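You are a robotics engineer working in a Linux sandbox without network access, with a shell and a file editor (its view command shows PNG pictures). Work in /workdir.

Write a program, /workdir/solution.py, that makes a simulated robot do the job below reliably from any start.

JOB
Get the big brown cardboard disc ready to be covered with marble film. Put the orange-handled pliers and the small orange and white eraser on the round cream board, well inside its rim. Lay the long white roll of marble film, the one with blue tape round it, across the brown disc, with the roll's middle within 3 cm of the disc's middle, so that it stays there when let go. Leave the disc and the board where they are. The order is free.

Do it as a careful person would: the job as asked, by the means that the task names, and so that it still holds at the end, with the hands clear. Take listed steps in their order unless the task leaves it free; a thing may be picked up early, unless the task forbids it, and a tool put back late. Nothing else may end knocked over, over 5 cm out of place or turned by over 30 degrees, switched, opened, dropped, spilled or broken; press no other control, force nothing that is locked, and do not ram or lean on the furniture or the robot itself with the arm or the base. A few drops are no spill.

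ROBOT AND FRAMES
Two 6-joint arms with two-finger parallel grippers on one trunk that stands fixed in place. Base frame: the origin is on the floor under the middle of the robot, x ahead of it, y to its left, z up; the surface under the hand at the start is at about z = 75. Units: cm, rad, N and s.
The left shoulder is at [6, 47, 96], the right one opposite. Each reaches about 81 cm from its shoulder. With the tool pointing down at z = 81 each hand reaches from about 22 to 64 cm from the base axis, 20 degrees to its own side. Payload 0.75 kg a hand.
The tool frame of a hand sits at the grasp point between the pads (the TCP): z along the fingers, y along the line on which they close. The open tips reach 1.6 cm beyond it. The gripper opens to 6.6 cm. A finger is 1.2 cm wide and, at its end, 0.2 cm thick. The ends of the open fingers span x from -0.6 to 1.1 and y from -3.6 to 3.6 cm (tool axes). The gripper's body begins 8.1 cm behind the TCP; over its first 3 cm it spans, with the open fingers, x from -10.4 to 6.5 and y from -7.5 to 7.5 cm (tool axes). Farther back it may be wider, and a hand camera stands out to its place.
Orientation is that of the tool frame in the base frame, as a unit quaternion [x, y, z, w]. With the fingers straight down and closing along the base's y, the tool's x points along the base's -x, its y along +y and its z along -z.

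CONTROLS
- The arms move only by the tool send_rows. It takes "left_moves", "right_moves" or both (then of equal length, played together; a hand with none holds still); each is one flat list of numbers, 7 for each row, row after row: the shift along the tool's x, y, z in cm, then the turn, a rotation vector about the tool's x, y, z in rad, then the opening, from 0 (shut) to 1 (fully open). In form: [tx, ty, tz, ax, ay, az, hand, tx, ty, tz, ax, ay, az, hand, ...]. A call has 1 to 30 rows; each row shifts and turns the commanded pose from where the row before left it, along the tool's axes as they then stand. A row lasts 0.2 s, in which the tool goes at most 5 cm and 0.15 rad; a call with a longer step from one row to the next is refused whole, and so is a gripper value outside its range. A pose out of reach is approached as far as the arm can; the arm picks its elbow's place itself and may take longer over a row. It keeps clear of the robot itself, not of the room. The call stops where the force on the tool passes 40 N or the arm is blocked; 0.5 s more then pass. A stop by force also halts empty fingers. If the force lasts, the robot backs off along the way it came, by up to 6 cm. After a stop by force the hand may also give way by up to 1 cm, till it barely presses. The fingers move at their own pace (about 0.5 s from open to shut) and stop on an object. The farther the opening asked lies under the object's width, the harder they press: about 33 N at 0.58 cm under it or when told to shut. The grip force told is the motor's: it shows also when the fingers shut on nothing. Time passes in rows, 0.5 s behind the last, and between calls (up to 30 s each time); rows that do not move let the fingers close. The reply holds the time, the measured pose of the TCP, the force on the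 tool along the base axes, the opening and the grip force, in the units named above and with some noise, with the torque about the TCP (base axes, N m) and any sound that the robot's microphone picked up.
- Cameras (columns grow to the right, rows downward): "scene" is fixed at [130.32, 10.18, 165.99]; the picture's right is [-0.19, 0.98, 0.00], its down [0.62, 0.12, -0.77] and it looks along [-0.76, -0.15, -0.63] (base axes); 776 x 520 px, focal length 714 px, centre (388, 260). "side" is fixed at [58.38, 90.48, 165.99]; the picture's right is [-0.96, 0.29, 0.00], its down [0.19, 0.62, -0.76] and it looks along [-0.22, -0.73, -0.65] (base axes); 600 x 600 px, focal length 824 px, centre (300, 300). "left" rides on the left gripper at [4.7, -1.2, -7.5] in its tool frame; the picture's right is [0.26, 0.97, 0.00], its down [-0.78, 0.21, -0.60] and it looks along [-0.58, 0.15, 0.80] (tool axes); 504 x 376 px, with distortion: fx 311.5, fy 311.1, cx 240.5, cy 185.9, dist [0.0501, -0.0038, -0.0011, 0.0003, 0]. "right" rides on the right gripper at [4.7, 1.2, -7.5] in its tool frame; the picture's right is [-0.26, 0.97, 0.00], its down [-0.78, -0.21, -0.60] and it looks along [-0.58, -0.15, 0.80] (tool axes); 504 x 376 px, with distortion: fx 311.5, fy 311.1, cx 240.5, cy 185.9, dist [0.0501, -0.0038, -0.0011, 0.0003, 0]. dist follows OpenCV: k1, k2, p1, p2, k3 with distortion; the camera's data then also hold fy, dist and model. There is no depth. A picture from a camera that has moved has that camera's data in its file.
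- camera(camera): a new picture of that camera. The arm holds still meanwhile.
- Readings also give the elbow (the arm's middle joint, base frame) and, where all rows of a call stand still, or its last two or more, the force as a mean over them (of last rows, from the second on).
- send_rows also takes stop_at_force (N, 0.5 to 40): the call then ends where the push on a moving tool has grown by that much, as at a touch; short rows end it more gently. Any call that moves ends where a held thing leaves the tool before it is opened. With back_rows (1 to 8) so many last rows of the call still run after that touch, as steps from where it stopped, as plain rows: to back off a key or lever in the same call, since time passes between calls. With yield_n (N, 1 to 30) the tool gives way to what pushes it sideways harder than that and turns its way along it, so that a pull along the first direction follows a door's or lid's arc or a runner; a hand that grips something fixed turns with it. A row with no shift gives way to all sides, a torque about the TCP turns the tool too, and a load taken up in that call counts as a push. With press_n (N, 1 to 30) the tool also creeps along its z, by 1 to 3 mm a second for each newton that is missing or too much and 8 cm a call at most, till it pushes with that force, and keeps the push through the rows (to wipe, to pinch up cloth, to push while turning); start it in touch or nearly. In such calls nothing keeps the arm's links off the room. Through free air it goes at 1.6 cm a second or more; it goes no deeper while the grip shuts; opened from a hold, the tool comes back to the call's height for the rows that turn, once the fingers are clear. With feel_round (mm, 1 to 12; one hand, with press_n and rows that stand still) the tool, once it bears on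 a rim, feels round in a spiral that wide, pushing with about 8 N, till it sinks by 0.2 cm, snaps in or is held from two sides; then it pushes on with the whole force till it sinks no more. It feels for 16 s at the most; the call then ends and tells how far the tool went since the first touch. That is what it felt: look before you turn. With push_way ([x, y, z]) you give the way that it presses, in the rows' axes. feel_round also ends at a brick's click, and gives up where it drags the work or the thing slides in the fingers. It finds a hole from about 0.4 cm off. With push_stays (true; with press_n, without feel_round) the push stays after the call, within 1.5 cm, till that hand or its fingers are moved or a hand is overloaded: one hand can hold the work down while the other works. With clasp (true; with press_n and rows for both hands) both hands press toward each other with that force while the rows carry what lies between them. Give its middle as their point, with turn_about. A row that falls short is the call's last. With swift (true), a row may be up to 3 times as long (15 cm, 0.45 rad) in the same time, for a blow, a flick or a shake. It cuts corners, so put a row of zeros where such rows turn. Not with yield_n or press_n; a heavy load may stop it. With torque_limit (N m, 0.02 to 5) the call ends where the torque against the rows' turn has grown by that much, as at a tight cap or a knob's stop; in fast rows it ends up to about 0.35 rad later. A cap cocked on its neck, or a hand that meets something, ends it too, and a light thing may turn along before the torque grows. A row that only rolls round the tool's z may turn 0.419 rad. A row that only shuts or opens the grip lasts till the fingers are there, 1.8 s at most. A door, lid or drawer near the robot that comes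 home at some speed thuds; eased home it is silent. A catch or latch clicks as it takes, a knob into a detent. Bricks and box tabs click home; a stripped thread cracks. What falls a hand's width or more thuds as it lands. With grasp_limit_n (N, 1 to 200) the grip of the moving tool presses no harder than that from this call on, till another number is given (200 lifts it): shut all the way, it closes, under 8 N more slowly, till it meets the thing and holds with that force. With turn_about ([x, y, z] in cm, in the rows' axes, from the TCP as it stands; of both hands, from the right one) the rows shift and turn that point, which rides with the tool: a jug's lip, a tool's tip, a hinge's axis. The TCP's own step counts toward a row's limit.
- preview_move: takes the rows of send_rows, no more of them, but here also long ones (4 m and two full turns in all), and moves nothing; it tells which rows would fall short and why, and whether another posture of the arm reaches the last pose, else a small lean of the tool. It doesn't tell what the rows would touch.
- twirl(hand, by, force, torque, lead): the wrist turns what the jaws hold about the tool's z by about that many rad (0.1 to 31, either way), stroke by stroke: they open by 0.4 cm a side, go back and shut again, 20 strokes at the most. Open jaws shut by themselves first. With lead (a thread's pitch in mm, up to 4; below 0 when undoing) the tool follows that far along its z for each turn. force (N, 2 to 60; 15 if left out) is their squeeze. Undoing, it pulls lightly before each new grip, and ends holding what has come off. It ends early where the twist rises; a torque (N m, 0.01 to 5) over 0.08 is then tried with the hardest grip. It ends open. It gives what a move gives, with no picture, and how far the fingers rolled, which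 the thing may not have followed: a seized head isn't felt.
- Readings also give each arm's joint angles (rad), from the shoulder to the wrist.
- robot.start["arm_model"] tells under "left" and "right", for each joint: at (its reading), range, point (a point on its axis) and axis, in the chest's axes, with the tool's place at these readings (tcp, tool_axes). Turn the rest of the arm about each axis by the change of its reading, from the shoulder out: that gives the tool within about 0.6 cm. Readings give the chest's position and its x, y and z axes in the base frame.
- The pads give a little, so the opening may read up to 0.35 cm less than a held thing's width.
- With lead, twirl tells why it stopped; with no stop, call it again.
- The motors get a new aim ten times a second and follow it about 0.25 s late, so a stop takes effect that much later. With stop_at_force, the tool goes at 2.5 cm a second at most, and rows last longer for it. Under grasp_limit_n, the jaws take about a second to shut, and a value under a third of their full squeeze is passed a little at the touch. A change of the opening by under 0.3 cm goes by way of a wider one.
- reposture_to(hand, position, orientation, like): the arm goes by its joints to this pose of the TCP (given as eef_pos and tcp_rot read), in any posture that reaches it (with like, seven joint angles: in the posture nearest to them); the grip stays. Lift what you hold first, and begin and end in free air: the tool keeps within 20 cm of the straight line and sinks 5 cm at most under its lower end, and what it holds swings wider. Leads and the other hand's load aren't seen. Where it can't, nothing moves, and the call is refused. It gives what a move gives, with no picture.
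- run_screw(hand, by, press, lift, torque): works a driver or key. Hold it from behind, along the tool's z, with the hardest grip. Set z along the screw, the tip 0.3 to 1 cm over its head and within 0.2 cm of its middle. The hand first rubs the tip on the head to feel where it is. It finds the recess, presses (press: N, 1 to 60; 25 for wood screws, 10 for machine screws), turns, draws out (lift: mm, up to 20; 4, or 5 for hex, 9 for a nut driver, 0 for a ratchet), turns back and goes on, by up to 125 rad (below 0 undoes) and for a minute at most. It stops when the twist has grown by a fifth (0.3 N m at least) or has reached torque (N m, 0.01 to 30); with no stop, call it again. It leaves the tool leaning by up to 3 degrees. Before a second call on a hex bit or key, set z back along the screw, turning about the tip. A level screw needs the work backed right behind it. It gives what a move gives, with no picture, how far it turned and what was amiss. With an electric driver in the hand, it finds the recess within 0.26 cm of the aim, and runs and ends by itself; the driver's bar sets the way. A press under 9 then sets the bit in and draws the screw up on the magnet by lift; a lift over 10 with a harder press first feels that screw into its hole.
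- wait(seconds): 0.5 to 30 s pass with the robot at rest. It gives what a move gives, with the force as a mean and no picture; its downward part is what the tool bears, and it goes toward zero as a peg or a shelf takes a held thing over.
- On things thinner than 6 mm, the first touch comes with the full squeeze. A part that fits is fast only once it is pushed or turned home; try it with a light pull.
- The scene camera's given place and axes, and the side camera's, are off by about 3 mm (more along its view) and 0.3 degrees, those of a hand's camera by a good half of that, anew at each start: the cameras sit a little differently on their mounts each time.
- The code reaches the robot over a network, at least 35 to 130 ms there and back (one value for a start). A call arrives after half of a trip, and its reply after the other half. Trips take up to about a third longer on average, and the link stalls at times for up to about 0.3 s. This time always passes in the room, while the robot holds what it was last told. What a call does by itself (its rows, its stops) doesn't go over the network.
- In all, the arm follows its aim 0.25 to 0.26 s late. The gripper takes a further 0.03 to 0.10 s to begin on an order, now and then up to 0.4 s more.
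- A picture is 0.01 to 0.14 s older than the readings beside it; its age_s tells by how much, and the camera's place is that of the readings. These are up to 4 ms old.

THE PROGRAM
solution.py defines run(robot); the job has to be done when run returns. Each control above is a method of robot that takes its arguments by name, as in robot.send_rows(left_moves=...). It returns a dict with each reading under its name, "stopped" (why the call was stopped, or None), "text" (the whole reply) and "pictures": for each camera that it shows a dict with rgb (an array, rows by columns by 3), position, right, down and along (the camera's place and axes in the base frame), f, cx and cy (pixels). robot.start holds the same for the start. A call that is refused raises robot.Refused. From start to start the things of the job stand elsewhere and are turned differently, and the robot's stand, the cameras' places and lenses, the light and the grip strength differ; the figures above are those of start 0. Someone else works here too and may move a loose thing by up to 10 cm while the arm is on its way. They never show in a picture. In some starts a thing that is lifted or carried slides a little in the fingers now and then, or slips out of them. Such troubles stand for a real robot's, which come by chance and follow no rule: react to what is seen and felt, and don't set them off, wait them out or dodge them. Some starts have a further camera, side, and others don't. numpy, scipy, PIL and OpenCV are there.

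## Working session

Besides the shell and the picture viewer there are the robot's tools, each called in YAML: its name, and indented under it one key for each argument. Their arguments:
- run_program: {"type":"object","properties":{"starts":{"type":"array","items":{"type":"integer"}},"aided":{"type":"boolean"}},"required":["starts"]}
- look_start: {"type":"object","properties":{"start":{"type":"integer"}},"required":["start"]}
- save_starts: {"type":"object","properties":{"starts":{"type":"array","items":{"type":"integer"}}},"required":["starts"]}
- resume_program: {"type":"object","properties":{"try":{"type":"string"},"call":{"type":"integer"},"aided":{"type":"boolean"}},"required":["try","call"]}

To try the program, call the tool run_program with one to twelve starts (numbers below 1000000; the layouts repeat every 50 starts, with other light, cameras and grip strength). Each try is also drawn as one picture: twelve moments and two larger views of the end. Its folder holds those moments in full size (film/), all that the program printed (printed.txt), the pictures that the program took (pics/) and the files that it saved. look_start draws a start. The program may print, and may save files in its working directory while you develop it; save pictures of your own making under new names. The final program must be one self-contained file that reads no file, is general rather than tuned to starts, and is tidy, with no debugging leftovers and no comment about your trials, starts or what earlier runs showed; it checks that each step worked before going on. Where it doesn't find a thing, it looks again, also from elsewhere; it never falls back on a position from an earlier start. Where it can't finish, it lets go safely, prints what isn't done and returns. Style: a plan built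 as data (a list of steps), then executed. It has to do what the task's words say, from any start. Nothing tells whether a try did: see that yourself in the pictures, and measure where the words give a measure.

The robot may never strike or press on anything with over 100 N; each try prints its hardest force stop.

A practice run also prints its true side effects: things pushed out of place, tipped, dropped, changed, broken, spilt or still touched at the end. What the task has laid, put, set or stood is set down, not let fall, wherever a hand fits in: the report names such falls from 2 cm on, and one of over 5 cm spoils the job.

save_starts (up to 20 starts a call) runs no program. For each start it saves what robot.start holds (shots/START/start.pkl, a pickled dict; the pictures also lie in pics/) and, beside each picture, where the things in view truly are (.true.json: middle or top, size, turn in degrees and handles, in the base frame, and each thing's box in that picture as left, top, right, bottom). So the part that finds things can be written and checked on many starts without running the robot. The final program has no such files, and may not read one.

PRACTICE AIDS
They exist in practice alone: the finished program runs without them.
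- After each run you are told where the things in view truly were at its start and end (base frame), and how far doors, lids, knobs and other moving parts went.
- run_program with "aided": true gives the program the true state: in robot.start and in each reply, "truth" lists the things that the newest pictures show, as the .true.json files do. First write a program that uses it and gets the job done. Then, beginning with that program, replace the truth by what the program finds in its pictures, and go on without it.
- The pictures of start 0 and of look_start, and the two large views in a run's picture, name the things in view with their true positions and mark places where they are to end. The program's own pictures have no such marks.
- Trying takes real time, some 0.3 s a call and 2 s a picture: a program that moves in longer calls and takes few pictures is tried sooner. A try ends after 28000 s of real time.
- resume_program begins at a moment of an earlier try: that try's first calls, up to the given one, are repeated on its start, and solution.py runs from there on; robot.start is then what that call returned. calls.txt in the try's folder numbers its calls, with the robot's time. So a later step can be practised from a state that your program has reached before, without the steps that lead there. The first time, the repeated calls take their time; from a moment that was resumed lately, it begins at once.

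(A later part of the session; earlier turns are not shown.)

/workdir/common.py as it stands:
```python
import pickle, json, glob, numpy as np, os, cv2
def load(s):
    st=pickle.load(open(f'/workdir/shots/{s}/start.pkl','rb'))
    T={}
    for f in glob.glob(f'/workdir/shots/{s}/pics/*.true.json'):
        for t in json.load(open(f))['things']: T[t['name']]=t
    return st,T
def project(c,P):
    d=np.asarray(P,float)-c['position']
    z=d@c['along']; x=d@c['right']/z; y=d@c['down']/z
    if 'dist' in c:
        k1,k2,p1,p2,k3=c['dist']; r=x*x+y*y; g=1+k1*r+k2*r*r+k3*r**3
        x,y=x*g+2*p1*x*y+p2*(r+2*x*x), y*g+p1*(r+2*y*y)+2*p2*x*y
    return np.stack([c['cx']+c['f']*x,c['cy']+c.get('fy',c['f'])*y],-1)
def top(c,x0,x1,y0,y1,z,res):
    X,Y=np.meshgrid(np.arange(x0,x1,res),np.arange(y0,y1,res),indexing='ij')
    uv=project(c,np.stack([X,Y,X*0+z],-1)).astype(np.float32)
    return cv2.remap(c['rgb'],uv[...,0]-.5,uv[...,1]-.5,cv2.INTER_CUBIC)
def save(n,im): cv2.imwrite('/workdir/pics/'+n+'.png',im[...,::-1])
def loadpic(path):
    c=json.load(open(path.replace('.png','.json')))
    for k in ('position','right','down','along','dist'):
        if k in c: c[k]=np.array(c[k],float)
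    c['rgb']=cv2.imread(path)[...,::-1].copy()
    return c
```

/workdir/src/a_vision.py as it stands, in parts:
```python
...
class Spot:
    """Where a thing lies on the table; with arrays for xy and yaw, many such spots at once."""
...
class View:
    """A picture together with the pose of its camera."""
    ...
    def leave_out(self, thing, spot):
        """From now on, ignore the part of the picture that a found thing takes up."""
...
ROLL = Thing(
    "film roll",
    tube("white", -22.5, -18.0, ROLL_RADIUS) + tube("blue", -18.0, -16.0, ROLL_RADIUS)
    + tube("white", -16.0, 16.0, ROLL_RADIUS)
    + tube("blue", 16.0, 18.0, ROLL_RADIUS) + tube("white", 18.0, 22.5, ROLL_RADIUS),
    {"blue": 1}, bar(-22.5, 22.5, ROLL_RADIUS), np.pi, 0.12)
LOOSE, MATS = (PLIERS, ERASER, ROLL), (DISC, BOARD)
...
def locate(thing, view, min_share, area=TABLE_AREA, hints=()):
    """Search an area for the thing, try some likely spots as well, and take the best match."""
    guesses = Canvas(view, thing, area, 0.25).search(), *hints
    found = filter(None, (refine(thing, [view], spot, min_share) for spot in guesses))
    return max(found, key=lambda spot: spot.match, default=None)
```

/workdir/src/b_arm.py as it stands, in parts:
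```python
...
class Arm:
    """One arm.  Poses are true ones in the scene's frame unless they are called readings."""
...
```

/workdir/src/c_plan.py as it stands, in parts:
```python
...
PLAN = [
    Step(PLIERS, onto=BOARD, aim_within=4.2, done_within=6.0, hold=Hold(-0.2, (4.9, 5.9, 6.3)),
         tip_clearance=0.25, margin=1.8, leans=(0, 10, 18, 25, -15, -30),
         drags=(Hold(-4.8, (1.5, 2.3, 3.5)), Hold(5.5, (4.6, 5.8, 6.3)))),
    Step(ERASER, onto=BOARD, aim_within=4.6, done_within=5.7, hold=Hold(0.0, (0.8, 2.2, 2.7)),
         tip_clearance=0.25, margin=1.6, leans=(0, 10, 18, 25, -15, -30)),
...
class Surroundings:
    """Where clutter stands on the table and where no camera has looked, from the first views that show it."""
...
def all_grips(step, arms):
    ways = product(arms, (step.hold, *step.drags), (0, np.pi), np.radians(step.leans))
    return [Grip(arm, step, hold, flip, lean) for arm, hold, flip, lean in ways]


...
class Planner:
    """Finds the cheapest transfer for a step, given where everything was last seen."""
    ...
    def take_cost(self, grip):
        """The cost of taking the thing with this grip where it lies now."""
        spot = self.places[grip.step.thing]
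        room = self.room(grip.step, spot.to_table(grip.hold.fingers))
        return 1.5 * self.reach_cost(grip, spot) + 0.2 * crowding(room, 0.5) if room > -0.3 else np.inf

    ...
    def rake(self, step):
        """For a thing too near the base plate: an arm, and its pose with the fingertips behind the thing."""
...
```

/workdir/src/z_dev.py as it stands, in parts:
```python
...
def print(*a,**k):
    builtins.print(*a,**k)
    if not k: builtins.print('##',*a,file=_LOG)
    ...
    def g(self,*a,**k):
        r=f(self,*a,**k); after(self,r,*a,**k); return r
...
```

View /workdir/runs/028_start46/film.png

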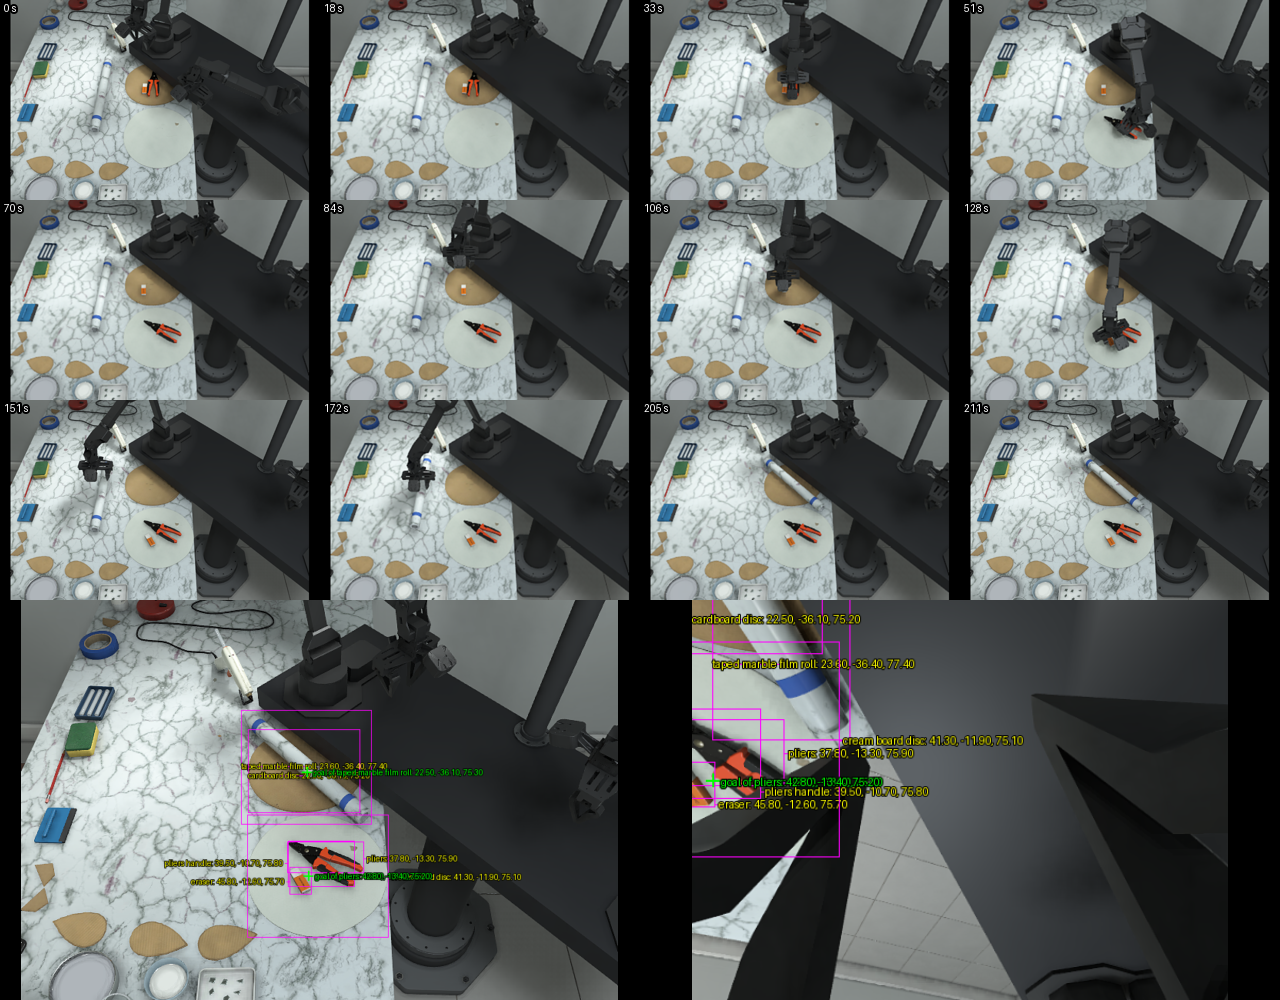

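```bash
cd /workdir && cut -c1-190 runs/028_start46/log.txt | head -130
```

```text
  look [ 0.18 -2.93 -2.2 ] [-0.78 -1.45  0.03]
  look [-0.25 -1.13  0.58] [-0.54 -1.01  0.04]
survey pliers (20.8, -37.5) at 44 deg m0.95 | eraser (28.1, -36.4) at 42 deg m0.89 | film ro (44.0, -50.0) at 45 deg m0.78 | brown d (21.6, -37.2) at 0 deg m0.95 | cream b (40.8, -13.0) at 0
plan right along -0.2 flip 0 lean -30 bank 0 lift 3.7 (20.8, -37.5) at 44 deg (36.5, -31.8) at 105 deg (37.9, -15.1) at 105 deg
## pliers onto the cream board: right hand, from (20.8, -37.5) at 44 deg to (37.9, -15.1) at 105 deg
  gap 6.6 -> 6.6 0.0 F [ 0.3 -6.2 -1.5]
  look [ 0.59 -0.37  0.61] [-0.56 -1.    0.02]
    m r t22.6 [ 24.48 -33.94  84.78] err [-0.05 -0.11  0.06] [-0.1  0.  -0.8] F [1.8 1.3 6.2] gap 6.6
  NO FIX
  look [ 0.59 -0.37  0.61] [-0.56 -1.    0.02]
  recheck pliers (21.1, -37.3) at 44 deg [0.26 0.26] -0.1 m0.96
    m r t24.4 [ 21.54 -36.84  82.49] err [ 0.05 -0.02  0.07] [-0.  -0.1  0.1] F [ 8.7  8.9 -5.6] gap 6.6
    m r t25.7 [ 21.54 -36.84  80.19] err [ 0.01 -0.09  0.14] [0.  0.2 0.3] F [1.4 2.1 6.4] gap 6.6
  recheck pliers (21.2, -37.2) at 45 deg [0.15 0.03] 0.4 m0.96
  gap 6.6 -> 6.6 0.1 F [0.6 1.9 6.3]
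    m r t27.6 [ 21.68 -36.8   79.49] err [ 0.11  0.21 -0.12] [ 0.1 -0.3  0.2] F [-7.  -5.9  6.4] gap 6.6
    m r t28.4 [ 21.68 -36.8   78.89] err [-0.04  0.02 -0.03] [-0.2  0.2 -0. ] F [0.4 1.  6.3] gap 6.6
    T r t29.1 [ 21.68 -36.8   78.64] err [0.08 0.06 0.04] [ 0.2 -0.3 -0.1] F [1.2 3.1 6.9] gap 6.6
    T r t29.9 [ 21.68 -36.8   78.39] err [0.02 0.01 0.01] [ 0.2 -0.3 -0.1] F [2.1 2.8 6.1] gap 6.6
    T r t30.6 [ 21.68 -36.8   78.14] err [-0.03 -0.07  0.05] [ 0.2 -0.3 -0.1] F [1.6 2.6 5.6] gap 6.6
    T r t31.4 [ 21.68 -36.8   77.89] err [-0.07 -0.11  0.02] [ 0.2 -0.  -0.2] F [-0.9  0.4  6.1] gap 6.6
    T r t32.1 [ 21.68 -36.8   77.64] err [-0.08 -0.11  0.07] [ 0.1 -0.1 -0.1] F [1.3 0.5 6.6] gap 6.6
    T r t32.9 [ 21.68 -36.8   77.39] err [-0.1  -0.14  0.06] [ 0.1 -0.  -0.1] F [ 0.5 -0.5  5.8] gap 6.6
    T r t33.6 [ 21.68 -36.8   77.14] err [-0.16 -0.15  0.1 ] [ 0.2  0.1 -0.1] F [-1.4 -2.1  6.7] gap 6.6
    T r t34.4 [ 21.68 -36.8   76.89] err [-0.14 -0.16  0.13] [ 0.2  0.1 -0. ] F [-2.   0.1 10. ] gap 6.6
    T r t35.1 [ 21.68 -36.8   76.64] err [-0.13 -0.17  0.34] [ 0.2  0.1 -0. ] F [-4.2  0.1 17.3] gap 6.6
  touch -0.01
    m r t35.9 [ 21.55 -36.98  77.23] err [ 0.13 -0.03  0.07] [ 0.3 -0.1 -0. ] F [  6.2   6.2 -12. ] gap 6.6
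  gap 0.0 -> 5.94 32.3 F [ 5.3  2.8 -4.1]
  gap 0.0 -> 5.94 32.2 F [ 5.3  3.7 -4.5]
    m r t40.0 [ 21.68 -36.8   77.84] err [0.06 0.1  0.05] [ 0.1 -0.2  0. ] F [  0.   -2.  -13.6] gap 5.94
  carried err [ 0.09 -0.28 -0.22] [-10.1 -15.6   0.7] 5.94
    m r t50.8 [ 37.76 -14.48  79.74] err [-0.13 -0.02 -0.02] [ 0.2 -0.1 -0.2] F [2.7 1.7 3.3] gap 5.94
    m r t51.6 [ 37.76 -14.48  79.24] err [-0.08 -0.09 -0.04] [-0.5 -0.1  0.1] F [-10.2 -14.7   3.1] gap 5.94
    T r t52.4 [ 37.76 -14.48  78.99] err [0.03 0.15 0.04] [-0.  -0.1  0.2] F [-11.4 -14.2   3.3] gap 5.94
    T r t53.1 [ 37.76 -14.48  78.74] err [ 0.05  0.16 -0.01] [ 0.1 -0.   0.2] F [-10.  -12.5   2.8] gap 5.94
    T r t53.9 [ 37.76 -14.48  78.49] err [0.05 0.16 0.  ] [0.  0.  0.3] F [-11.3 -14.5   2.7] gap 5.94
    T r t54.6 [ 37.76 -14.48  78.24] err [0.14 0.13 0.12] [0.  0.  0.2] F [-10.5 -13.8   2.2] gap 5.94
    T r t55.4 [ 37.76 -14.48  77.99] err [0.15 0.11 0.05] [0.1 0.1 0.3] F [-10.6 -12.5   3.4] gap 5.94
    T r t56.1 [ 37.76 -14.48  77.74] err [0.14 0.1  0.01] [0.  0.2 0.3] F [ -9.9 -12.5   2.5] gap 5.94
    T r t56.9 [ 37.76 -14.48  77.49] err [0.15 0.13 0.02] [0.1 0.2 0.4] F [ -9.1 -12.6   3.9] gap 5.94
    T r t57.6 [ 37.76 -14.48  77.24] err [0.16 0.17 0.06] [0.1 0.1 0.3] F [ -9.3 -10.8   5.4] gap 5.94
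    T r t58.4 [ 37.76 -14.48  76.99] err [0.18 0.16 0.23] [0.1 0.2 0.4] F [-12.  -14.9   6.5] gap 5.94
    T r t59.1 [ 37.76 -14.48  76.74] err [0.21 0.18 0.47] [0.3 0.  0.5] F [-7.2 -7.3  9. ] gap 5.94
  touch 0.07
    m r t59.9 [ 37.97 -14.3   77.33] err [0.15 0.14 0.02] [ 0.2 -0.2 -0.1] F [ 0.4  2.1 -5.4] gap 5.94
  gap 7.34 -> 6.42 0.1 F [ 3.9  4.4 -0.4]
    m r t65.2 [ 38.11 -14.19  80.35] err [ 0.03 -0.05 -0.48] [-0.2  0.3  0.4] F [ 5.3  6.3 -8.1] gap 6.42
    m r t67.3 [ 37.17 -10.86  88.43] err [-0.08 -0.17 -0.17] [-0.1  0.4 -0.2] F [ 1.1 -0.7 -7.4] gap 6.42
  look [ 0.79 -1.05  0.78] [-0.54 -0.98  0.02]
survey pliers (38.1, -14.1) at 106 deg m0.98 | eraser (29.1, -36.0) at 48 deg m0.95 | film ro (43.9, -50.0) at 45 deg m0.77 | brown d (21.6, -37.2) at 0 deg m0.95 | cream b (40.8, -13.0) at 
plan right along 0.0 flip 0 lean 0 bank 0 lift 2.7 (29.1, -36.0) at 48 deg (44.6, -29.7) at 61 deg (45.4, -13.0) at 75 deg
## eraser onto the cream board: right hand, from (29.1, -36.0) at 48 deg to (45.4, -13.0) at 75 deg
  gap 6.6 -> 6.42 0.0 F [1.4 8.5 0.3]
  look [ 0.13 -1.17  0.78] [-0.57 -0.99  0.02]
    m r t86.7 [ 29.26 -35.84  85.9 ] err [-0.09 -0.11  0.15] [ 0.1 -0.  -0.3] F [1.8 0.7 6.3] gap 6.42
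  look [ 0.31 -1.12  0.86] [-0.61 -1.04  0.  ]
  recheck eraser (29.2, -36.0) at 50 deg [0.07 0.07] 2.0 m0.96
    m r t88.5 [ 29.32 -35.77  82.4 ] err [ 0.12  0.01 -0.04] [ 0.3 -0.1 -0.1] F [2.5 0.  7.7] gap 6.42
    m r t89.8 [ 29.32 -35.77  80.1 ] err [-0.19 -0.1  -0.07] [-0.5  0.3 -0.1] F [-0.2 -0.8  5.8] gap 6.42
  recheck eraser (29.1, -36.0) at 49 deg [-0.02 -0.05] -1.1 m0.97
  gap 4.6 -> 4.62 0.1 F [2.5 1.7 5.7]
    m r t91.9 [ 29.3  -35.83  79.4 ] err [0.03 0.06 0.01] [ 0.  -0.2 -0.1] F [0.1 2.1 7. ] gap 4.62
    m r t92.7 [ 29.3  -35.83  78.8 ] err [0.   0.   0.07] [ 0.1  0.3 -0.3] F [-1.5  0.7  7.5] gap 4.62
    T r t93.4 [ 29.3  -35.83  78.55] err [ 0.15 -0.02  0.1 ] [ 0.1 -0.2 -0.2] F [3.1 1.1 7.1] gap 4.62
    T r t94.2 [ 29.3  -35.83  78.3 ] err [ 0.12 -0.05  0.05] [ 0.2 -0.2 -0.3] F [2.3 1.5 7. ] gap 4.62
    T r t94.9 [ 29.3  -35.83  78.05] err [ 0.12 -0.02  0.03] [ 0.2 -0.2 -0.3] F [2. 1. 6.] gap 4.62
    T r t95.7 [ 29.3  -35.83  77.8 ] err [ 0.1  -0.02  0.1 ] [ 0.2 -0.2 -0.4] F [ 2.5 -1.3  7.9] gap 4.62
    T r t96.5 [ 29.3  -35.83  77.55] err [ 0.04 -0.04  0.08] [ 0.   0.1 -0.2] F [-0.2 -0.3  6.6] gap 4.62
    T r t97.2 [ 29.3  -35.83  77.3 ] err [ 0.06 -0.03  0.02] [ 0.1 -0.1 -0.2] F [ 0.5 -0.2  7.1] gap 4.62
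    T r t98.0 [ 29.3  -35.83  77.05] err [ 0.04 -0.01  0.01] [ 0.1 -0.1 -0.2] F [3.1 0.  7.5] gap 4.62
    T r t98.7 [ 29.3  -35.83  76.8 ] err [ 0.02 -0.02  0.09] [ 0.1 -0.1 -0.1] F [ 1.6 -0.1  9.4] gap 4.62
    T r t99.5 [ 29.3  -35.83  76.55] err [ 0.05 -0.01  0.31] [ 0.1 -0.2 -0.1] F [-4.  -2.6 19.4] gap 4.62
  touch -0.04
    m r t100.2 [ 29.35 -35.83  77.11] err [0.18 0.06 0.12] [ 0.4 -0.6  0.2] F [  6.4   4.4 -11.2] gap 4.62
  gap 0.0 -> 2.06 31.4 F [ 3.1  1.1 -4. ]
  gap 0.0 -> 2.06 31.8 F [ 3.2  0.9 -3.9]
    m r t105.2 [ 29.3  -35.83  79.55] err [0.54 0.24 0.11] [ 0.3 -0.8  0.1] F [ -1.6  -1.9 -10.7] gap 2.06
    m r t106.1 [ 29.3  -35.83  79.55] err [-0.24  0.13 -0.07] [-0.2  0.4  0.2] F [ 7.5  4.8 -9.8] gap 2.06
  carried err [ 0.07 -0.16 -0.08] [-14.  -12.8   2.8] 2.06
    m r t115.6 [ 45.42 -12.75  79.65] err [-0.04 -0.01 -0.09] [-0.1 -0.  -0.2] F [-5.5 -4.7 -4.7] gap 2.06
    m r t116.4 [ 45.42 -12.75  79.15] err [0.13 0.19 0.29] [ 0.2 -0.4  0.3] F [-8.7 -8.4  4. ] gap 2.06
    T r t117.1 [ 45.42 -12.75  78.9 ] err [0.17 0.2  0.19] [ 0.3 -0.5  0.3] F [-2.8 -1.8  4.1] gap 2.06
    T r t117.9 [ 45.42 -12.75  78.65] err [0.1  0.12 0.09] [ 0.  -0.2  0.3] F [-3.  -2.   4.1] gap 2.06
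    T r t118.7 [ 45.42 -12.75  78.4 ] err [0.11 0.14 0.1 ] [ 0.1 -0.3  0.3] F [-0.4 -1.   4.6] gap 2.06
    T r t119.4 [ 45.42 -12.75  78.15] err [ 0.05  0.08 -0.03] [-0.  -0.1  0.3] F [-7.3 -8.   3.6] gap 2.06
    T r t120.2 [ 45.42 -12.75  77.9 ] err [0.06 0.11 0.06] [-0.  -0.1  0.3] F [-6.3 -5.6  3.9] gap 2.06
    T r t120.9 [ 45.42 -12.75  77.65] err [0.1  0.16 0.01] [ 0.  -0.2  0.3] F [-2.  -2.6  4.4] gap 2.06
    T r t121.7 [ 45.42 -12.75  77.4 ] err [0.12 0.2  0.1 ] [ 0.1 -0.3  0.3] F [1.4 0.1 5.8] gap 2.06
    T r t122.4 [ 45.42 -12.75  77.15] err [0.16 0.23 0.14] [ 0.2 -0.4  0.3] F [2.2 2.  4.3] gap 2.06
    T r t123.2 [ 45.42 -12.75  76.9 ] err [0.2  0.24 0.29] [ 0.3 -0.5  0.3] F [2.4 0.7 8.4] gap 2.06
    T r t123.9 [ 45.42 -12.75  76.65] err [0.22 0.26 0.53] [ 0.4 -0.5  0.3] F [-4.7 -5.4  9.8] gap 2.06
  touch 0.13
    m r t124.7 [ 45.64 -12.49  77.3 ] err [-0.02 -0.01 -0.12] [ 0.1 -0.1  0. ] F [12.5 10.3 -5.1] gap 2.06
  gap 3.46 -> 3.49 0.0 F [-0.5 -0.1  0.9]
    m r t129.6 [ 45.61 -12.5   80.2 ] err [-0.34 -0.23 -1.06] [-1.   1.1  0.2] F [-0.1 -1.3 -8.7] gap 3.49
    m r t131.6 [ 45.54 -12.56  89.2 ] err [-0.16  0.08  0.11] [-0.   0.3 -0.4] F [ 1.3  0.1 -7.5] gap 3.49
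survey pliers (38.1, -14.1) at 106 deg m0.98 | eraser (45.6, -12.4) at 77 deg m0.97 | film ro (44.0, -50.0) at 45 deg m0.78 | brown d (21.6, -37.3) at 0 deg m0.96 | cream b (40.8, -13.0) at 
plan right along 0.0 flip 0 lean 0 bank 0 lift 2.7 (44.0, -50.0) at 45 deg (28.8, -51.3) at 88 deg (22.8, -37.3) at 88 deg
## film roll onto the brown disc: right hand, from (44.0, -50.0) at 45 deg to (22.8, -37.3) at 88 deg
  gap 6.6 -> 6.57 0.0 F [-1.1 -3.3 -3.4]
  look [-0.52 -1.25  0.75] [-0.58 -1.13  0.05]
    m r t150.8 [ 44.16 -49.81  85.6 ] err [-0.17 -0.11  0.03] [ 0.4  0.2 -0.2] F [1.2 0.8 6.2] gap 6.57
  look [-0.45 -1.16  0.85] [-0.57 -1.2   0.05]
  recheck film roll (44.3, -49.8) at 46 deg [0.28 0.21] 0.5 m0.83
    m r t153.2 [ 44.44 -49.6   82.1 ] err [ 0.03 -0.04  0.05] [ 0.2  0.2 -0.4] F [ 2.1 -0.6  5.1] gap 6.57
    m r t154.2 [ 44.44 -49.6   81.26] err [ 0.05  0.07 -0.04] [-0.  -0.1  0.1] F [ 2.6 -0.1  5.7] gap 6.57
  recheck film roll (44.0, -49.8) at 45 deg [-0.22  0.  ] -0.5 m0.76
  gap 6.6 -> 6.57 0.1 F [ 2.2 -1.4  5.8]
    m r t157.0 [ 44.23 -49.6   79.1 ] err [-0.04  0.    0.02] [ 0.1 -0.2  0.2] F [1.6 1.  6.4] gap 6.57
    m r t157.7 [ 44.23 -49.6   78.5 ] err [ 0.06 -0.09  0.02] [-0.  -0.1 -0.2] F [-10.6  -0.4   5.4] gap 6.57
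    T r t158.5 [ 44.23 -49.6   78.25] err [ 0.13 -0.08  0.12] [-0.  -0.4 -0.4] F [-8.5 -0.5  4.7] gap 6.57
    T r t159.2 [ 44.23 -49.6   78.  ] err [ 0.17 -0.07  0.08] [-0.  -0.4 -0.5] F [-7.9 -0.1  5.5] gap 6.57
    T r t160.0 [ 44.23 -49.6   77.75] err [ 0.25 -0.05  0.25] [-0.1 -0.5 -0.5] F [-4.6 -0.9  4.9] gap 6.57
    T r t160.7 [ 44.23 -49.6   77.5 ] err [ 0.27 -0.07  0.2 ] [-0.  -0.6 -0.5] F [-3.7 -0.1  5.6] gap 6.57
    T r t161.5 [ 44.23 -49.6   77.25] err [ 0.28 -0.07  0.23] [-0.1 -0.5 -0.5] F [-3.8 -0.4  6.5] gap 6.57
    T r t162.2 [ 44.23 -49.6   77.  ] err [ 0.23 -0.07  0.23] [-0.1 -0.4 -0.4] F [-7.4 -0.9  6.1] gap 6.57
    T r t163.0 [ 44.23 -49.6   76.75] err [ 0.24 -0.08  0.08] [-0.1 -0.4 -0.4] F [-8.4 -1.6  5.1] gap 6.57
    T r t163.8 [ 44.23 -49.6   76.5 ] err [ 0.3  -0.06  0.24] [-0.1 -0.5 -0.4] F [-4.8  0.   5.3] gap 6.57
    T r t164.5 [ 44.23 -49.6   76.25] err [ 0.3  -0.09  0.37] [-0.1 -0.4 -0.4] F [-8.4 -0.5  9.5] gap 6.58
    T r t165.3 [ 44.23 -49.6   76.  ] err [ 0.31 -0.09  0.6 ] [-0.1 -0.4 -0.4] F [-12.4  -1.1  15.8] gap 6.58
  touch -0.0
    m r t166.0 [ 44.53 -49.69  77.  ] err [-0.1  -0.02 -0.24] [-0.1  0.6 -0. ] F [ 2.5 -0.5 -9. ] gap 6.57
    m r t166.8 [ 44.53 -49.69  77.  ] err [-0.14 -0.01 -0.02] [-0.2 -0.1 -0.2] F [13.6 -0.6 -6.8] gap 6.57
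  gap 3.45 -> 3.91 31.9 F [10.9 -0.2 -2.7]
  gap 3.45 -> 3.91 32.0 F [11.9 -0.6 -3.6]
    m r t171.8 [ 44.23 -49.6   79.7 ] err [-0.13  0.12 -0.24] [ 0.4  0.4 -0.1] F [ -0.7  -0.2 -11.8] gap 3.91
  carried err [ 0.03 -0.24  0.13] [ 8.   0.8 -7.9] 3.91
    m r t184.9 [ 22.84 -37.02  80.5 ] err [ 0.03  0.08 -0.21] [-0.4  0.2  0.1] F [-10.   -3.2   1.2] gap 3.91
    m r t185.6 [ 22.84 -37.02  80.  ] err [0.09 0.04 0.1 ] [-0.1 -0.1 -0.3] F [1.2 2.1 5.4] gap 3.91
```

```bash
cd /workdir && rm -rf src_v7 && cp -r src src_v7 && nproc && (timeout 570 python3 t_plan.py 0 20)
```

```text
2
 0 | pR l10 t0 h3.7 | pL l 0 t16 h2.7 d2.8 | eR l10 t60 h2.7 | eL l 0 t103 h2.7 d4.6 | fR l29 b15/0 t6 h2.7 d0.0 43s
 1 | pR l25 t30 h3.7 d4.2 | eR l10 t0 h2.7 | eLf l25 t30 h3.7 d3.2 | fR l29 b6/0 a-18 t0 h2.7 | fR l29 b0/0 t2 h2.7 d0.0 26s
 2 | pR l25 t20 h3.7 | pL l10 t10 h2.7 d4.2 | eR l25 t0 h3.7 d3.2 | fR l20 b0/0 a-18 t10 h2.7 | fR l29 b0/0 t8 h2.7 d0.0 28s
 3 | pR l25 t40 h3.7 | pLf l10 t5 h2.7 d4.2 | eLf l25 t46 h3.7 d4.6 | fR l29 b3/0 t2 h2.7 d0.0 27s
 4 | pR l25 t0 h3.7 d3.5 | eR l25 t15 h2.7 d4.6 | fR l20 b2/0 a-18 t0 h2.7 | fR l29 b0/0 t18 h2.7 d0.0 21s
 5 | pR l25 t0 h3.7 d4.2 | eR l25 t15 h2.7 d4.6 | fR l29 b2/0 t14 h2.7 d0.0 19s
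 6 | pR l25 t0 h3.7 d2.8 | eLf l25 t1 h2.7 d4.6 | fR l29 b0/0 a-18 t0 h2.7 | fR l29 b0/0 t10 h2.7 d0.0 21s
 7 | pR l25 t20 h3.7 | pL l 0 t4 h2.7 d2.8 | eLf l25 t14 h2.7 d4.6 | fR l29 b0/0 a-18 t0 h2.7 | fR l29 b0/0 t14 h2.7 d0.0 33s
 8 | pLf l25 t29 h3.7 d2.8 | eL l-15 t137 h2.7 d4.6 | fLf l29 b5/0 a13 t10 h2.7 | fLf l29 b0/0 t24 h2.7 d0.0 27s
 9 | pR l25 t0 h3.7 | pL l10 t30 h2.7 d4.2 | eLf l25 t30 h3.7 d3.2 | fR l29 b0/0 t10 h2.7 d0.0 29s
10 | pR l10 t31 h3.7 d4.2 | eR l18 t0 h2.7 | eLf l25 t30 h3.7 d3.9 | fR l20 b8/0 a-18 t0 h2.7 | fR l20 b0/0 t6 h2.7 d0.0 23s
11 | pR l18 t20 h3.7 | pL l 0 t4 h2.7 d2.8 | eLf l25 t27 h2.7 d4.6 | fLf l29 b4/0 a13 t10 h2.7 | fLf l29 b0/0 t8 h2.7 d0.0 35s
12 | pR l25 t20 h3.7 | pLf l 0 t50 h2.7 d4.2 | eR l18 t15 h2.7 d4.6 | fR l29 b0/0 t18 h2.7 d0.0 25s
13 | pR l25 t1 h3.7 d3.5 | eR l25 t16 h2.7 d4.6 | fR l29 b0/0 a-8 t10 h2.7 | fR l29 b0/0 t8 h2.7 d0.0 20s
14 | pR l10 t20 h3.7 | pL l 0 t4 h2.7 d2.8 | eR l10 t20 h2.7 | eLf l25 t19 h2.7 d4.6 | fLf l29 b5/15 t14 h2.7 d1.2 44s
15 | pLf l25 t15 h3.7 d2.8 | eLf l18 t0 h2.7 d4.6 | fR l29 b4/0 t18 h2.7 d0.0 18s
16 | pR l25 t0 h3.7 d4.2 | eR l25 t14 h2.7 d4.6 | fR l29 b3/0 a-18 t0 h2.7 | fR l29 b4/0 t14 h2.7 d0.0 24s
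17 | pR l18 t14 h3.7 d2.8 | eR l25 t13 h2.7 d4.6 | fR l20 b0/0 a-18 t0 h2.7 | fR l20 b0/0 t14 h2.7 d0.0 21s
18 | pR l10 t0 h3.7 | pL l 0 t0 h2.7 d2.8 | eR l25 t0 h2.7 | eLf l 0 t0 h2.7 d4.6 | fR l29 b12/0 a-18 t10 h2.7 | fR l29 b9/0 t20 h2.7 d0.0 41s
19 | pR l18 t0 h3.7 | pLf l 0 t0 h2.7 d2.8 | eR l25 t20 h2.7 | eLf l 0 t4 h2.7 d4.6 | fR l29 b13/0 t10 h2.7 d0.0 35s
```

```bash
cd /workdir && (timeout 570 python3 t_plan.py 20 50); cat t_reg.py | head -40; cat t_stuck.py
```

```text
20 | pR l25 t20 h3.7 | pL l 0 t5 h2.7 d2.8 | eR l25 t0 h2.7 | eLf l 0 t2 h2.7 d4.6 | fR l29 b14/0 t14 h2.7 d0.0 35s
21 | pR l10 t0 h3.7 | pL l 0 t1 h2.7 d2.8 | eR l 0 t40 h2.7 | eLf l25 t27 h2.7 d4.6 | fR l20 b4/0 a-13 t20 h2.7 | fR l29 b0/0 t2 h2.7 d0.0 40s
22 | pR l 0 t40 h3.7 | pLf l10 t5 h2.7 d2.8 | eR l 0 t60 h2.7 | eLf l25 t17 h3.7 d4.6 | fR l20 b0/0 t55 h2.7 d0.0 31s
23 | pR l25 t1 h3.7 d4.2 | eR l25 t15 h2.7 d4.6 | fLf l29 b6/0 a18 t0 h2.7 | fR l29 b0/0 t18 h2.7 d0.0 26s
24 | pR l25 t1 h3.7 d2.8 | eR l25 t0 h2.7 d4.6 | fR l10 b0/0 t18 h3.7 d0.0 18s
25 | pR l25 t0 h3.7 d4.2 | eR l25 t15 h2.7 d4.6 | fR l29 b12/0 t22 h2.7 d0.0 21s
26 | pR l18 t1 h3.7 d2.8 | eR l25 t0 h2.7 d4.6 | fR l29 b0/0 a-18 t0 h2.7 | fR l29 b0/0 t2 h2.7 d0.0 24s
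27 | pR l25 t30 h3.7 d3.5 | eLf l25 t29 h3.7 d4.6 | fR l29 b7/0 a-18 t20 h2.7 | fR l29 b0/0 t13 h2.7 d0.0 30s
28 | pR l25 t30 h3.7 d4.2 | eR l10 t0 h2.7 | eLf l25 t32 h3.7 d3.2 | fR l20 b0/0 a-18 t0 h2.7 | fR l29 b0/0 t6 h2.7 d0.0 25s
29 | pR l25 t31 h3.7 d4.2 | eLf l25 t27 h3.7 d3.9 | fR l29 b11/0 t19 h2.7 d0.0 22s
30 | pR l25 t1 h3.7 d4.2 | eR l25 t15 h2.7 d4.6 | fR l29 b8/0 t14 h2.7 d0.0 26s
31 | pLf l25 t1 h3.7 d2.1 | eLf l25 t1 h2.7 d4.6 | fR l29 b10/0 t10 h2.7 d0.0 22s
32 | pLf l25 t29 h3.7 d2.8 | eLf l18 t20 h2.7 | eLf l 0 t24 h2.7 d4.6 | fLf l29 b0/0 t18 h3.7 d0.0 22s
33 | pR l25 t31 h3.7 d4.2 | eR l18 t0 h2.7 | eLf l25 t30 h3.7 d3.2 | fR l20 b0/0 t7 h2.7 d0.0 24s
34 | pLf l25 t0 h3.7 d2.1 | eLf l18 t0 h2.7 d4.6 | fLf l29 b11/0 t18 h2.7 d0.0 19s
35 | pLf l25 t1 h3.7 d2.1 | eLf l18 t0 h2.7 d4.6 | fLf l29 b3/0 t14 h3.7 d0.0 18s
36 | pR l25 t1 h3.7 d3.5 | eR l25 t15 h2.7 d4.6 | fR l20 b0/0 a-18 t10 h2.7 | fR l29 b0/0 t8 h2.7 d0.0 21s
37 | pLf l25 t13 h3.7 d2.8 | eLf l18 t3 h3.7 d4.6 | fLf l29 b11/0 t14 h2.7 d0.0 23s
38 | pR l18 t0 h3.7 d3.5 | eR l25 t14 h2.7 d4.6 | fR l29 b7/0 t14 h2.7 d0.0 18s
39 | pR l25 t1 h3.7 d2.8 | eR l25 t2 h2.7 d4.6 | fR l29 b10/0 t26 h2.7 d0.0 21s
40 | pLf l25 t1 h3.7 d2.1 | eLf l25 t2 h2.7 d4.6 | fLf l29 b9/0 a8 t0 h2.7 | fR l29 b4/0 t18 h2.7 d0.0 28s
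41 | pR l10 t0 h3.7 | pL l 0 t0 h2.7 d2.8 | eR l 0 t40 h2.7 | eLf l25 t25 h2.7 d4.6 | fR l29 b3/0 t22 h2.7 d0.0 39s
42 | pR l25 t20 h3.7 | pL l 0 t4 h2.7 d2.8 | eLf l25 t18 h2.7 d4.6 | fR l29 b0/0 a-18 t0 h2.7 | fR l29 b4/0 t18 h3.7 d0.0 33s
43 | pR l10 t40 h3.7 | pLf l25 t5 h2.7 d2.1 | eR l25 t20 h2.7 | eLf l10 t23 h2.7 d4.6 | fR l10 b0/0 a-8 t0 h2.7 | fR l10 b0/0 t31 h3.7 d0.0 27s
44 | pR l25 t0 h3.7 | pLf l 0 t29 h2.7 d4.2 | eR l25 t33 h2.7 d3.9 | fR l29 b0/0 a-18 t30 h2.7 | fR l10 b0/0 t12 h2.7 d0.0 37s
45 | pR l18 t0 h3.7 d2.8 | eR l25 t15 h2.7 d4.6 | fR l20 b5/0 a-18 t0 h2.7 | fR l20 b0/0 t18 h2.7 d0.0 19s
46 | pR l-30 t61 h3.7 d3.5 | eR l 0 t62 h2.7 d3.9 | fR l 0 b0/11 t43 h2.7 d1.2 13s
47 | pR l25 t20 h3.7 | pLf l18 t5 h2.7 d2.1 | eR l25 t20 h2.7 | eLf l18 t5 h3.7 d4.6 | fLf l29 b12/0 a18 t10 h2.7 | fLf l20 b0/0 a18 t0 h2.7 | fLf l29 b15/12 t8 h2.7 d0.0 43s
48 | pR l18 t20 h3.7 | pL l10 t4 h2.7 d2.8 | eLf l25 t14 h2.7 d4.6 | fR l29 b11/0 a-13 t10 h2.7 | fR l29 b10/0 t4 h2.7 d0.0 31s
49 | pLf l25 t29 h3.7 d2.8 | eL l-15 t132 h2.7 d4.6 | fLf l29 b8/0 t18 h2.7 d0.0 20s
import sys,glob,re,json
from common import loadpic
from multiprocessing import Pool
N={};O={}
exec(open('src/a_vision.py').read(),N); exec(open('src_v4/a_vision.py').read(),O)
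import numpy as np
def find(M,pic,last=None,shift=0):
    v=M['View'](pic); P={}
    for g,ms in ((M['LOOSE'],0.6),(M['MATS'],0.15)):
        for t in g:
            a=[]
            if last and t in M['MATS'] and t.name in last:
                p=last[t.name].xy+shift; a=[M['around']([p],t.radius+14)]+([[M['Spot'](p)]] if M is N else [])
            s=M['locate'](t,v,ms,*a)
            if s: P[t]=s
        for t in g:
            if t in P: v.leave_out(t,P[t])
    return {t.name:s for t,s in P.items()}
def diff(f,a,b):
    return ['%s %s old %s %s new %s %s'%(f,k,a.get(k),k in a and '%.2f'%a[k].match,b.get(k),k in b and '%.2f'%b[k].match)
            for k in set(a)|set(b) if k not in a or k not in b or np.linalg.norm(a[k].xy-b[k].xy)>0.5]
def one(d):
    s=sorted(glob.glob(d+'/pics/*_scene.png')); p=loadpic(s[0]); first=find(N,p); out=diff(s[0],find(O,p),first)
    f=s[-1] if 'start60' not in d else d+'/pics/257_scene.png'
    p=loadpic(f); new=find(N,p,first); out+=diff(f,find(O,p,first),new)
    a=np.random.default_rng(len(s)).uniform(0,6.3)
    return out+diff('SHIFT '+f,new,find(N,p,first,9*np.array([np.cos(a),np.sin(a)])))
if __name__=='__main__':
    with Pool(2) as p:
        for o in p.imap(one,sorted(glob.glob('runs/01[2378]_*'))):
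            for l in o: print(l,flush=True)
    print('end')
import sys,time
exec(''.join(open('src/'+f).read() for f in ('a_vision.py','b_arm.py','c_plan.py')))
from common import load,save
from multiprocessing import Pool
class Rb: pass
def one(s):
    st,T=load(s); rb=Rb(); rb.start=st
    arms=[Arm(rb,'left'),Arm(rb,'right')]
    rng=np.random.default_rng(s)
    v=View(st['pictures']['scene']); P={}
    for group in (LOOSE,MATS):
        for t in group: P[t]=locate(t,v,0.4)
        for t in group: v.leave_out(t,P[t])
    hz=Surroundings([v],P); out='%2d '%s; t0=time.time()
    im=np.clip(v.top(TABLE_AREA,0.25,75)[0]*200,0,255).astype(np.uint8)
    def draw(t,sp,c): cv2.polylines(im,[np.int32((sp.to_table(t.outline)-TABLE_AREA[::2])[:,::-1]*4)],True,c,1)
    if sys.argv[3]=='p':
        P[PLIERS].xy=P[PLIERS].xy+[rng.uniform(-.2,.3),rng.uniform(3,10)]; i=0
    else:
        P[ROLL].xy=P[ROLL].xy*[0,1]+[rng.uniform(63,72),0]; i=2
        P[PLIERS].xy=P[BOARD].xy+[3,0]; P[ERASER].xy=P[BOARD].xy-[4,0]
    step=PLAN[i]; draw(step.thing,P[step.thing],(0,0,255)); out+=str(P[step.thing])
    for k in range(5):
        pl=Planner(arms,{q:all_grips(q,arms) for q in PLAN},P,hz)
        tr=pl.plan(step,PLAN[i:],k)
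        if tr is None: out+=' NONE'; break
        g=tr.grip; P[step.thing]=tr.route[-1]
        d=length(P[step.thing].xy-P[step.onto].xy)
        out+='| %s%s%s l%2.0f%s%s t%.0f m%.0f '%(step.thing.name[0],g.arm.name[0].upper(),'f' if g.flip else '',np.degrees(g.lean),' b%.0f/%.0f'%tuple(np.degrees([banking(pl.pose(g,q)[1]) for q in tr.route[:2]])) if step.max_bank else '',' a%d'%g.hold.along if g.drags else '',np.degrees(abs(wrap(tr.route[-1].yaw-tr.route[0].yaw))),length(tr.route[-1].xy-tr.route[0].xy))
        if d<=step.aim_within+.01: out+='d%.1f '%d; draw(step.thing,tr.route[2],(0,160,0)); break
        draw(step.thing,tr.route[1],(255,255,0)); draw(step.thing,tr.route[2],(255,0,255))
    cv2.putText(im,str(s),(5,20),0,0.7,(0,255,0),2)
    return out+'%.0fs'%(time.time()-t0),im[:290,40:440]
if __name__=='__main__':
    S=list(range(int(sys.argv[1]),int(sys.argv[2])))
    with Pool(2) as p: R=p.map(one,S)
    for o,_ in R: print(o)
    ims=[i for _,i in R]
    save('stuck'+sys.argv[3],np.vstack([np.hstack(ims[i:i+4]) for i in range(0,len(ims),4)]))
```

```bash
cd /workdir && timeout 280 python3 t_stuck.py 0 12 p; timeout 280 python3 t_stuck.py 12 24 r
```

```text
 0 (34.8, -10.8) at 91 deg| pR l 0 a-4 t0 m9 | pLf l18 t1 m28 d2.1 22s
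 1 (30.4, -10.3) at 90 deg| pR l10 a5 t20 m9 | pLf l25 t35 m18 d3.5 19s
 2 (31.2, -15.3) at 90 deg| pR l 0 a-4 t0 m8 | pR l18 t15 m33 d4.2 18s
 3 (31.0, -10.2) at 90 deg| pLf l25 t45 m27 d4.2 9s
 4 (30.4, -13.7) at 90 deg| pR l 0 a5 t20 m6 | pLf l25 t20 m27 d2.1 20s
 5 (36.7, -11.5) at 90 deg| pR l 0 a5 t0 m9 | pR l25 t15 m28 d4.2 23s
 6 (31.2, -9.5) at 90 deg| pR l 0 a5 t20 m7 | pLf l25 t5 m27 d2.8 19s
 7 (30.8, -5.4) at 91 deg| pLf l10 a5 t20 m9 | pL l 0 t4 m18 d2.8 19s
 8 (30.9, -0.5) at 91 deg| pLf l10 a5 t20 m7 | pL l 0 t26 m27 d2.8 20s
 9 (31.4, -9.6) at 90 deg| pR l 0 a-4 t0 m6 | pLf l10 t15 m28 d2.8 19s
10 (31.7, -15.8) at 91 deg| pR l 0 a-4 t0 m6 | pR l25 t14 m28 d4.2 19s
11 (35.8, -3.6) at 91 deg| pLf l10 a5 t20 m7 | pLf l10 t4 m26 d2.8 24s
12 (65.3, -9.9) at 90 deg| fR l20 b12/0 a-18 t10 m18 | fR l29 b1/0 t16 m22 d0.0 12s
13 (70.8, -14.9) at 90 deg NONE2s
14 (70.5, 4.5) at 90 deg NONE3s
15 (69.2, -5.0) at 90 deg NONE2s
16 (68.1, -3.9) at 90 deg NONE3s
17 (70.6, -7.5) at 90 deg NONE2s
18 (66.6, 4.5) at 90 deg| fLf l29 b15/0 a18 t10 m16 | fR l29 b1/0 t20 m22 d0.0 6s
19 (66.8, -9.5) at 90 deg| fR l29 b15/6 a-18 t0 m9 | fR l29 b2/0 a-13 t20 m6 | fR l29 b0/0 a-13 t20 m4 | fR l29 b15/0 t10 m20 d0.0 10s
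20 (65.5, -8.8) at 90 deg| fR l29 b12/0 a-18 t0 m12 | fR l29 b8/0 t10 m21 d0.0 8s
21 (70.0, -4.2) at 90 deg NONE2s
22 (66.3, -26.5) at 45 deg| fR l29 b0/0 t31 m38 d0.0 4s
23 (69.2, 5.0) at 90 deg NONE3s
```

```bash
cd /workdir && cat > t_rake.py <<'E'
import sys,time
exec(''.join(open('src/'+f).read() for f in ('a_vision.py','b_arm.py','c_plan.py')))
from common import load,save
class Rb: pass
st,T=load(0); rb=Rb(); rb.start=st
arms=[Arm(rb,'left'),Arm(rb,'right')]
v=View(st['pictures']['scene']); P={}
for group in (LOOSE,MATS):
    for t in group: P[t]=locate(t,v,0.4)
    for t in group: v.leave_out(t,P[t])
hz=Surroundings([v],P)
for step in PLAN:
  for yaw in (90,45,0,135,-90):
    if step.thing is ROLL and yaw!=90: continue
    for y in (-30,-10,15):
      out='%s yaw %4d y %3d: '%(step.thing.name[:6],yaw,y)
      for x in np.arange(18,29,1.0):
        Q={m:P[m] for m in MATS}; Q[step.thing]=Spot(np.array([x,y],float),np.radians(yaw))
        pl=Planner(arms,{q:all_grips(q,arms) for q in PLAN},Q,hz)
        ok=[g for g in pl.grips[step] if pl.take_cost(g)<np.inf]
        c='G' if any(not g.drags for g in ok) else 'd' if ok else '-'
        try: pl.rake(step); c+='r'
        except StepFailed: c+=' '
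        out+='%d%s '%(x,c)
      print(out)
E
python3 t_rake.py
```

```text
pliers yaw   90 y -30: 18-  19-  20-  21-  22-  23-r 24Gr 25Gr 26Gr 27Gr 28Gr 
pliers yaw   90 y -10: 18-  19-  20-  21-  22-  23-r 24Gr 25Gr 26Gr 27Gr 28Gr 
pliers yaw   90 y  15: 18-  19-  20-  21-  22-  23-r 24Gr 25Gr 26Gr 27Gr 28Gr 
pliers yaw   45 y -30: 18d  19d  20d  21d  22G  23G  24G  25Gr 26Gr 27Gr 28Gr 
pliers yaw   45 y -10: 18d  19d  20d  21d  22G  23G  24G  25Gr 26Gr 27Gr 28Gr 
pliers yaw   45 y  15: 18d  19d  20d  21d  22G  23G  24G  25Gr 26Gr 27Gr 28Gr 
pliers yaw    0 y -30: 18G  19G  20G  21G  22G  23G  24G  25G  26G  27G  28G  
pliers yaw    0 y -10: 18G  19G  20G  21G  22G  23G  24G  25G  26G  27G  28G  
pliers yaw    0 y  15: 18G  19G  20G  21G  22G  23G  24G  25G  26G  27G  28G  
pliers yaw  135 y -30: 18d  19d  20d  21d  22G  23G  24G  25G  26G  27Gr 28Gr 
pliers yaw  135 y -10: 18d  19d  20d  21d  22G  23G  24G  25G  26G  27Gr 28Gr 
pliers yaw  135 y  15: 18d  19d  20d  21d  22G  23G  24G  25G  26G  27Gr 28Gr 
pliers yaw  -90 y -30: 18-  19-  20-  21-  22-  23-r 24Gr 25Gr 26Gr 27Gr 28Gr 
pliers yaw  -90 y -10: 18-  19-  20-  21-  22-  23-r 24Gr 25Gr 26Gr 27Gr 28Gr 
pliers yaw  -90 y  15: 18-  19-  20-  21-  22-  23-r 24Gr 25Gr 26Gr 27Gr 28Gr 
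eraser yaw   90 y -30: 18-  19-  20-  21-r 22-r 23-r 24Gr 25Gr 26Gr 27Gr 28Gr 
eraser yaw   90 y -10: 18-  19-  20-  21-r 22-r 23-r 24Gr 25Gr 26Gr 27Gr 28Gr 
eraser yaw   90 y  15: 18-  19-  20-  21-r 22-r 23-r 24Gr 25Gr 26Gr 27Gr 28Gr 
eraser yaw   45 y -30: 18-  19-  20-  21-  22G  23G  24Gr 25Gr 26Gr 27Gr 28Gr 
eraser yaw   45 y -10: 18-  19-  20-  21-  22G  23G  24Gr 25Gr 26Gr 27Gr 28Gr 
eraser yaw   45 y  15: 18-  19-  20-  21-  22G  23G  24Gr 25Gr 26Gr 27Gr 28Gr 
eraser yaw    0 y -30: 18G  19G  20G  21G  22G  23G  24Gr 25Gr 26Gr 27Gr 28Gr 
eraser yaw    0 y -10: 18G  19G  20G  21G  22G  23G  24Gr 25Gr 26Gr 27Gr 28Gr 
eraser yaw    0 y  15: 18G  19G  20G  21G  22G  23G  24Gr 25Gr 26Gr 27Gr 28Gr 
eraser yaw  135 y -30: 18-  19-  20-  21-  22G  23G  24Gr 25Gr 26Gr 27Gr 28Gr 
eraser yaw  135 y -10: 18-  19-  20-  21-  22G  23G  24Gr 25Gr 26Gr 27Gr 28Gr 
eraser yaw  135 y  15: 18-  19-  20-  21-  22G  23G  24Gr 25Gr 26Gr 27Gr 28Gr 
eraser yaw  -90 y -30: 18-  19-  20-  21-r 22-r 23-r 24Gr 25Gr 26Gr 27Gr 28Gr 
eraser yaw  -90 y -10: 18-  19-  20-  21-r 22-r 23-r 24Gr 25Gr 26Gr 27Gr 28Gr 
eraser yaw  -90 y  15: 18-  19-  20-  21-r 22-r 23-r 24Gr 25Gr 26Gr 27Gr 28Gr 
film r yaw   90 y -30: 18-  19-  20-  21-  22-r 23Gr 24Gr 25Gr 26Gr 27Gr 28Gr 
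film r yaw   90 y -10: 18-  19-  20-  21-  22-r 23Gr 24Gr 25Gr 26Gr 27Gr 28Gr 
film r yaw   90 y  15: 18-  19-  20-  21-  22-r 23Gr 24Gr 25Gr 26Gr 27Gr 28Gr 
```

```bash
cd /workdir && grep -l "no grip takes\|no hand reaches" runs/*/printed.txt | while read f; do echo "== $f"; grep -h "no grip takes\|no hand reaches\|Not done\|All steps" $f | sort | uniq -c | head -6; done; echo; echo "nearest to the plate in any survey:"; python3 - <<'E'
import glob,re
for name in ('pliers','eraser','film ro'):
    R=[]
    for f in glob.glob('/workdir/runs/*/log.txt'):
        xs=[tuple(map(float,m)) for m in re.findall(name+r' \(([-\d.]+), ([-\d.]+)\) at ([-\d.]+)',''.join(l for l in open(f) if l.startswith('survey')))]
        if xs: R.append((min(xs),f.split('/')[3]))
    print(name,len(R),sorted(R)[:10])
E
```

```text
== runs/007_start0/printed.txt
     10 Looking again, because no hand reaches the eraser.
      1 Not done: eraser onto the cream board.
== runs/010_start10/printed.txt
      4 Looking again, because no hand reaches the eraser.
      1 Not done: eraser onto the cream board.
      1 Not done: pliers onto the cream board.
== runs/010_start7/printed.txt
      2 Looking again, because no hand reaches the eraser.
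      1 Not done: eraser onto the cream board.
== runs/018_start130/printed.txt
      1 Looking again, because no hand reaches the film roll.
      1 Not done: film roll onto the brown disc.
      1 film roll onto the brown disc: no grip takes it at (93.8, -15.0) at 88 deg

nearest to the plate in any survey:
pliers 121 [((20.8, -37.5, 44.0), '028_start46'), ((21.2, -36.6, 45.0), '028_start96'), ((24.4, 11.5, 69.0), '018_start60'), ((24.7, 10.1, 92.0), '010_start10'), ((25.1, 13.0, 91.0), '010_start2'), ((25.5, 10.9, 88.0), '023_start126'), ((25.5, 12.9, 102.0), '017_start88'), ((25.8, 9.9, 104.0), '021_start67'), ((25.9, 12.4, 99.0), '024_start138'), ((25.9, 12.7, 102.0), '013_start88')]
eraser 121 [((19.7, 5.7, 90.0), '007_start0'), ((21.9, 13.9, 112.0), '028_start44'), ((22.5, 9.6, 116.0), '024_start102'), ((22.7, 11.6, 102.0), '012_start76'), ((22.7, 20.2, 74.0), '022_start108'), ((22.7, 25.3, 57.0), '021_start103'), ((22.9, 14.8, 62.0), '023_start102'), ((23.0, 10.2, 107.0), '011_start12'), ((23.1, 24.9, 60.0), '010_start3'), ((23.2, 11.1, 91.0), '010_start10')]
film ro 121 [((22.6, -37.9, 89.0), '028_start46'), ((22.6, -36.3, 88.0), '028_start96'), ((29.1, -10.2, 100.0), '022_start108'), ((29.4, -19.2, 81.0), '012_start67'), ((29.4, -16.3, 100.0), '010_start22'), ((29.4, -15.0, 79.0), '018_start122'), ((29.4, -12.8, 93.0), '013_start82'), ((29.8, -19.7, 77.0), '017_start83'), ((29.8, -13.1, 103.0), '010_start7'), ((29.9, -21.1, 97.0), '022_start102')]
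```

```bash
cd /workdir && timeout 560 python3 t_reg.py | cut -c1-220
```

```text
runs/018_start60/pics/257_scene.png cream board old (26.0, 15.5) at 18 deg 0.56 new (26.1, 12.5) at 0 deg 0.73
end
```

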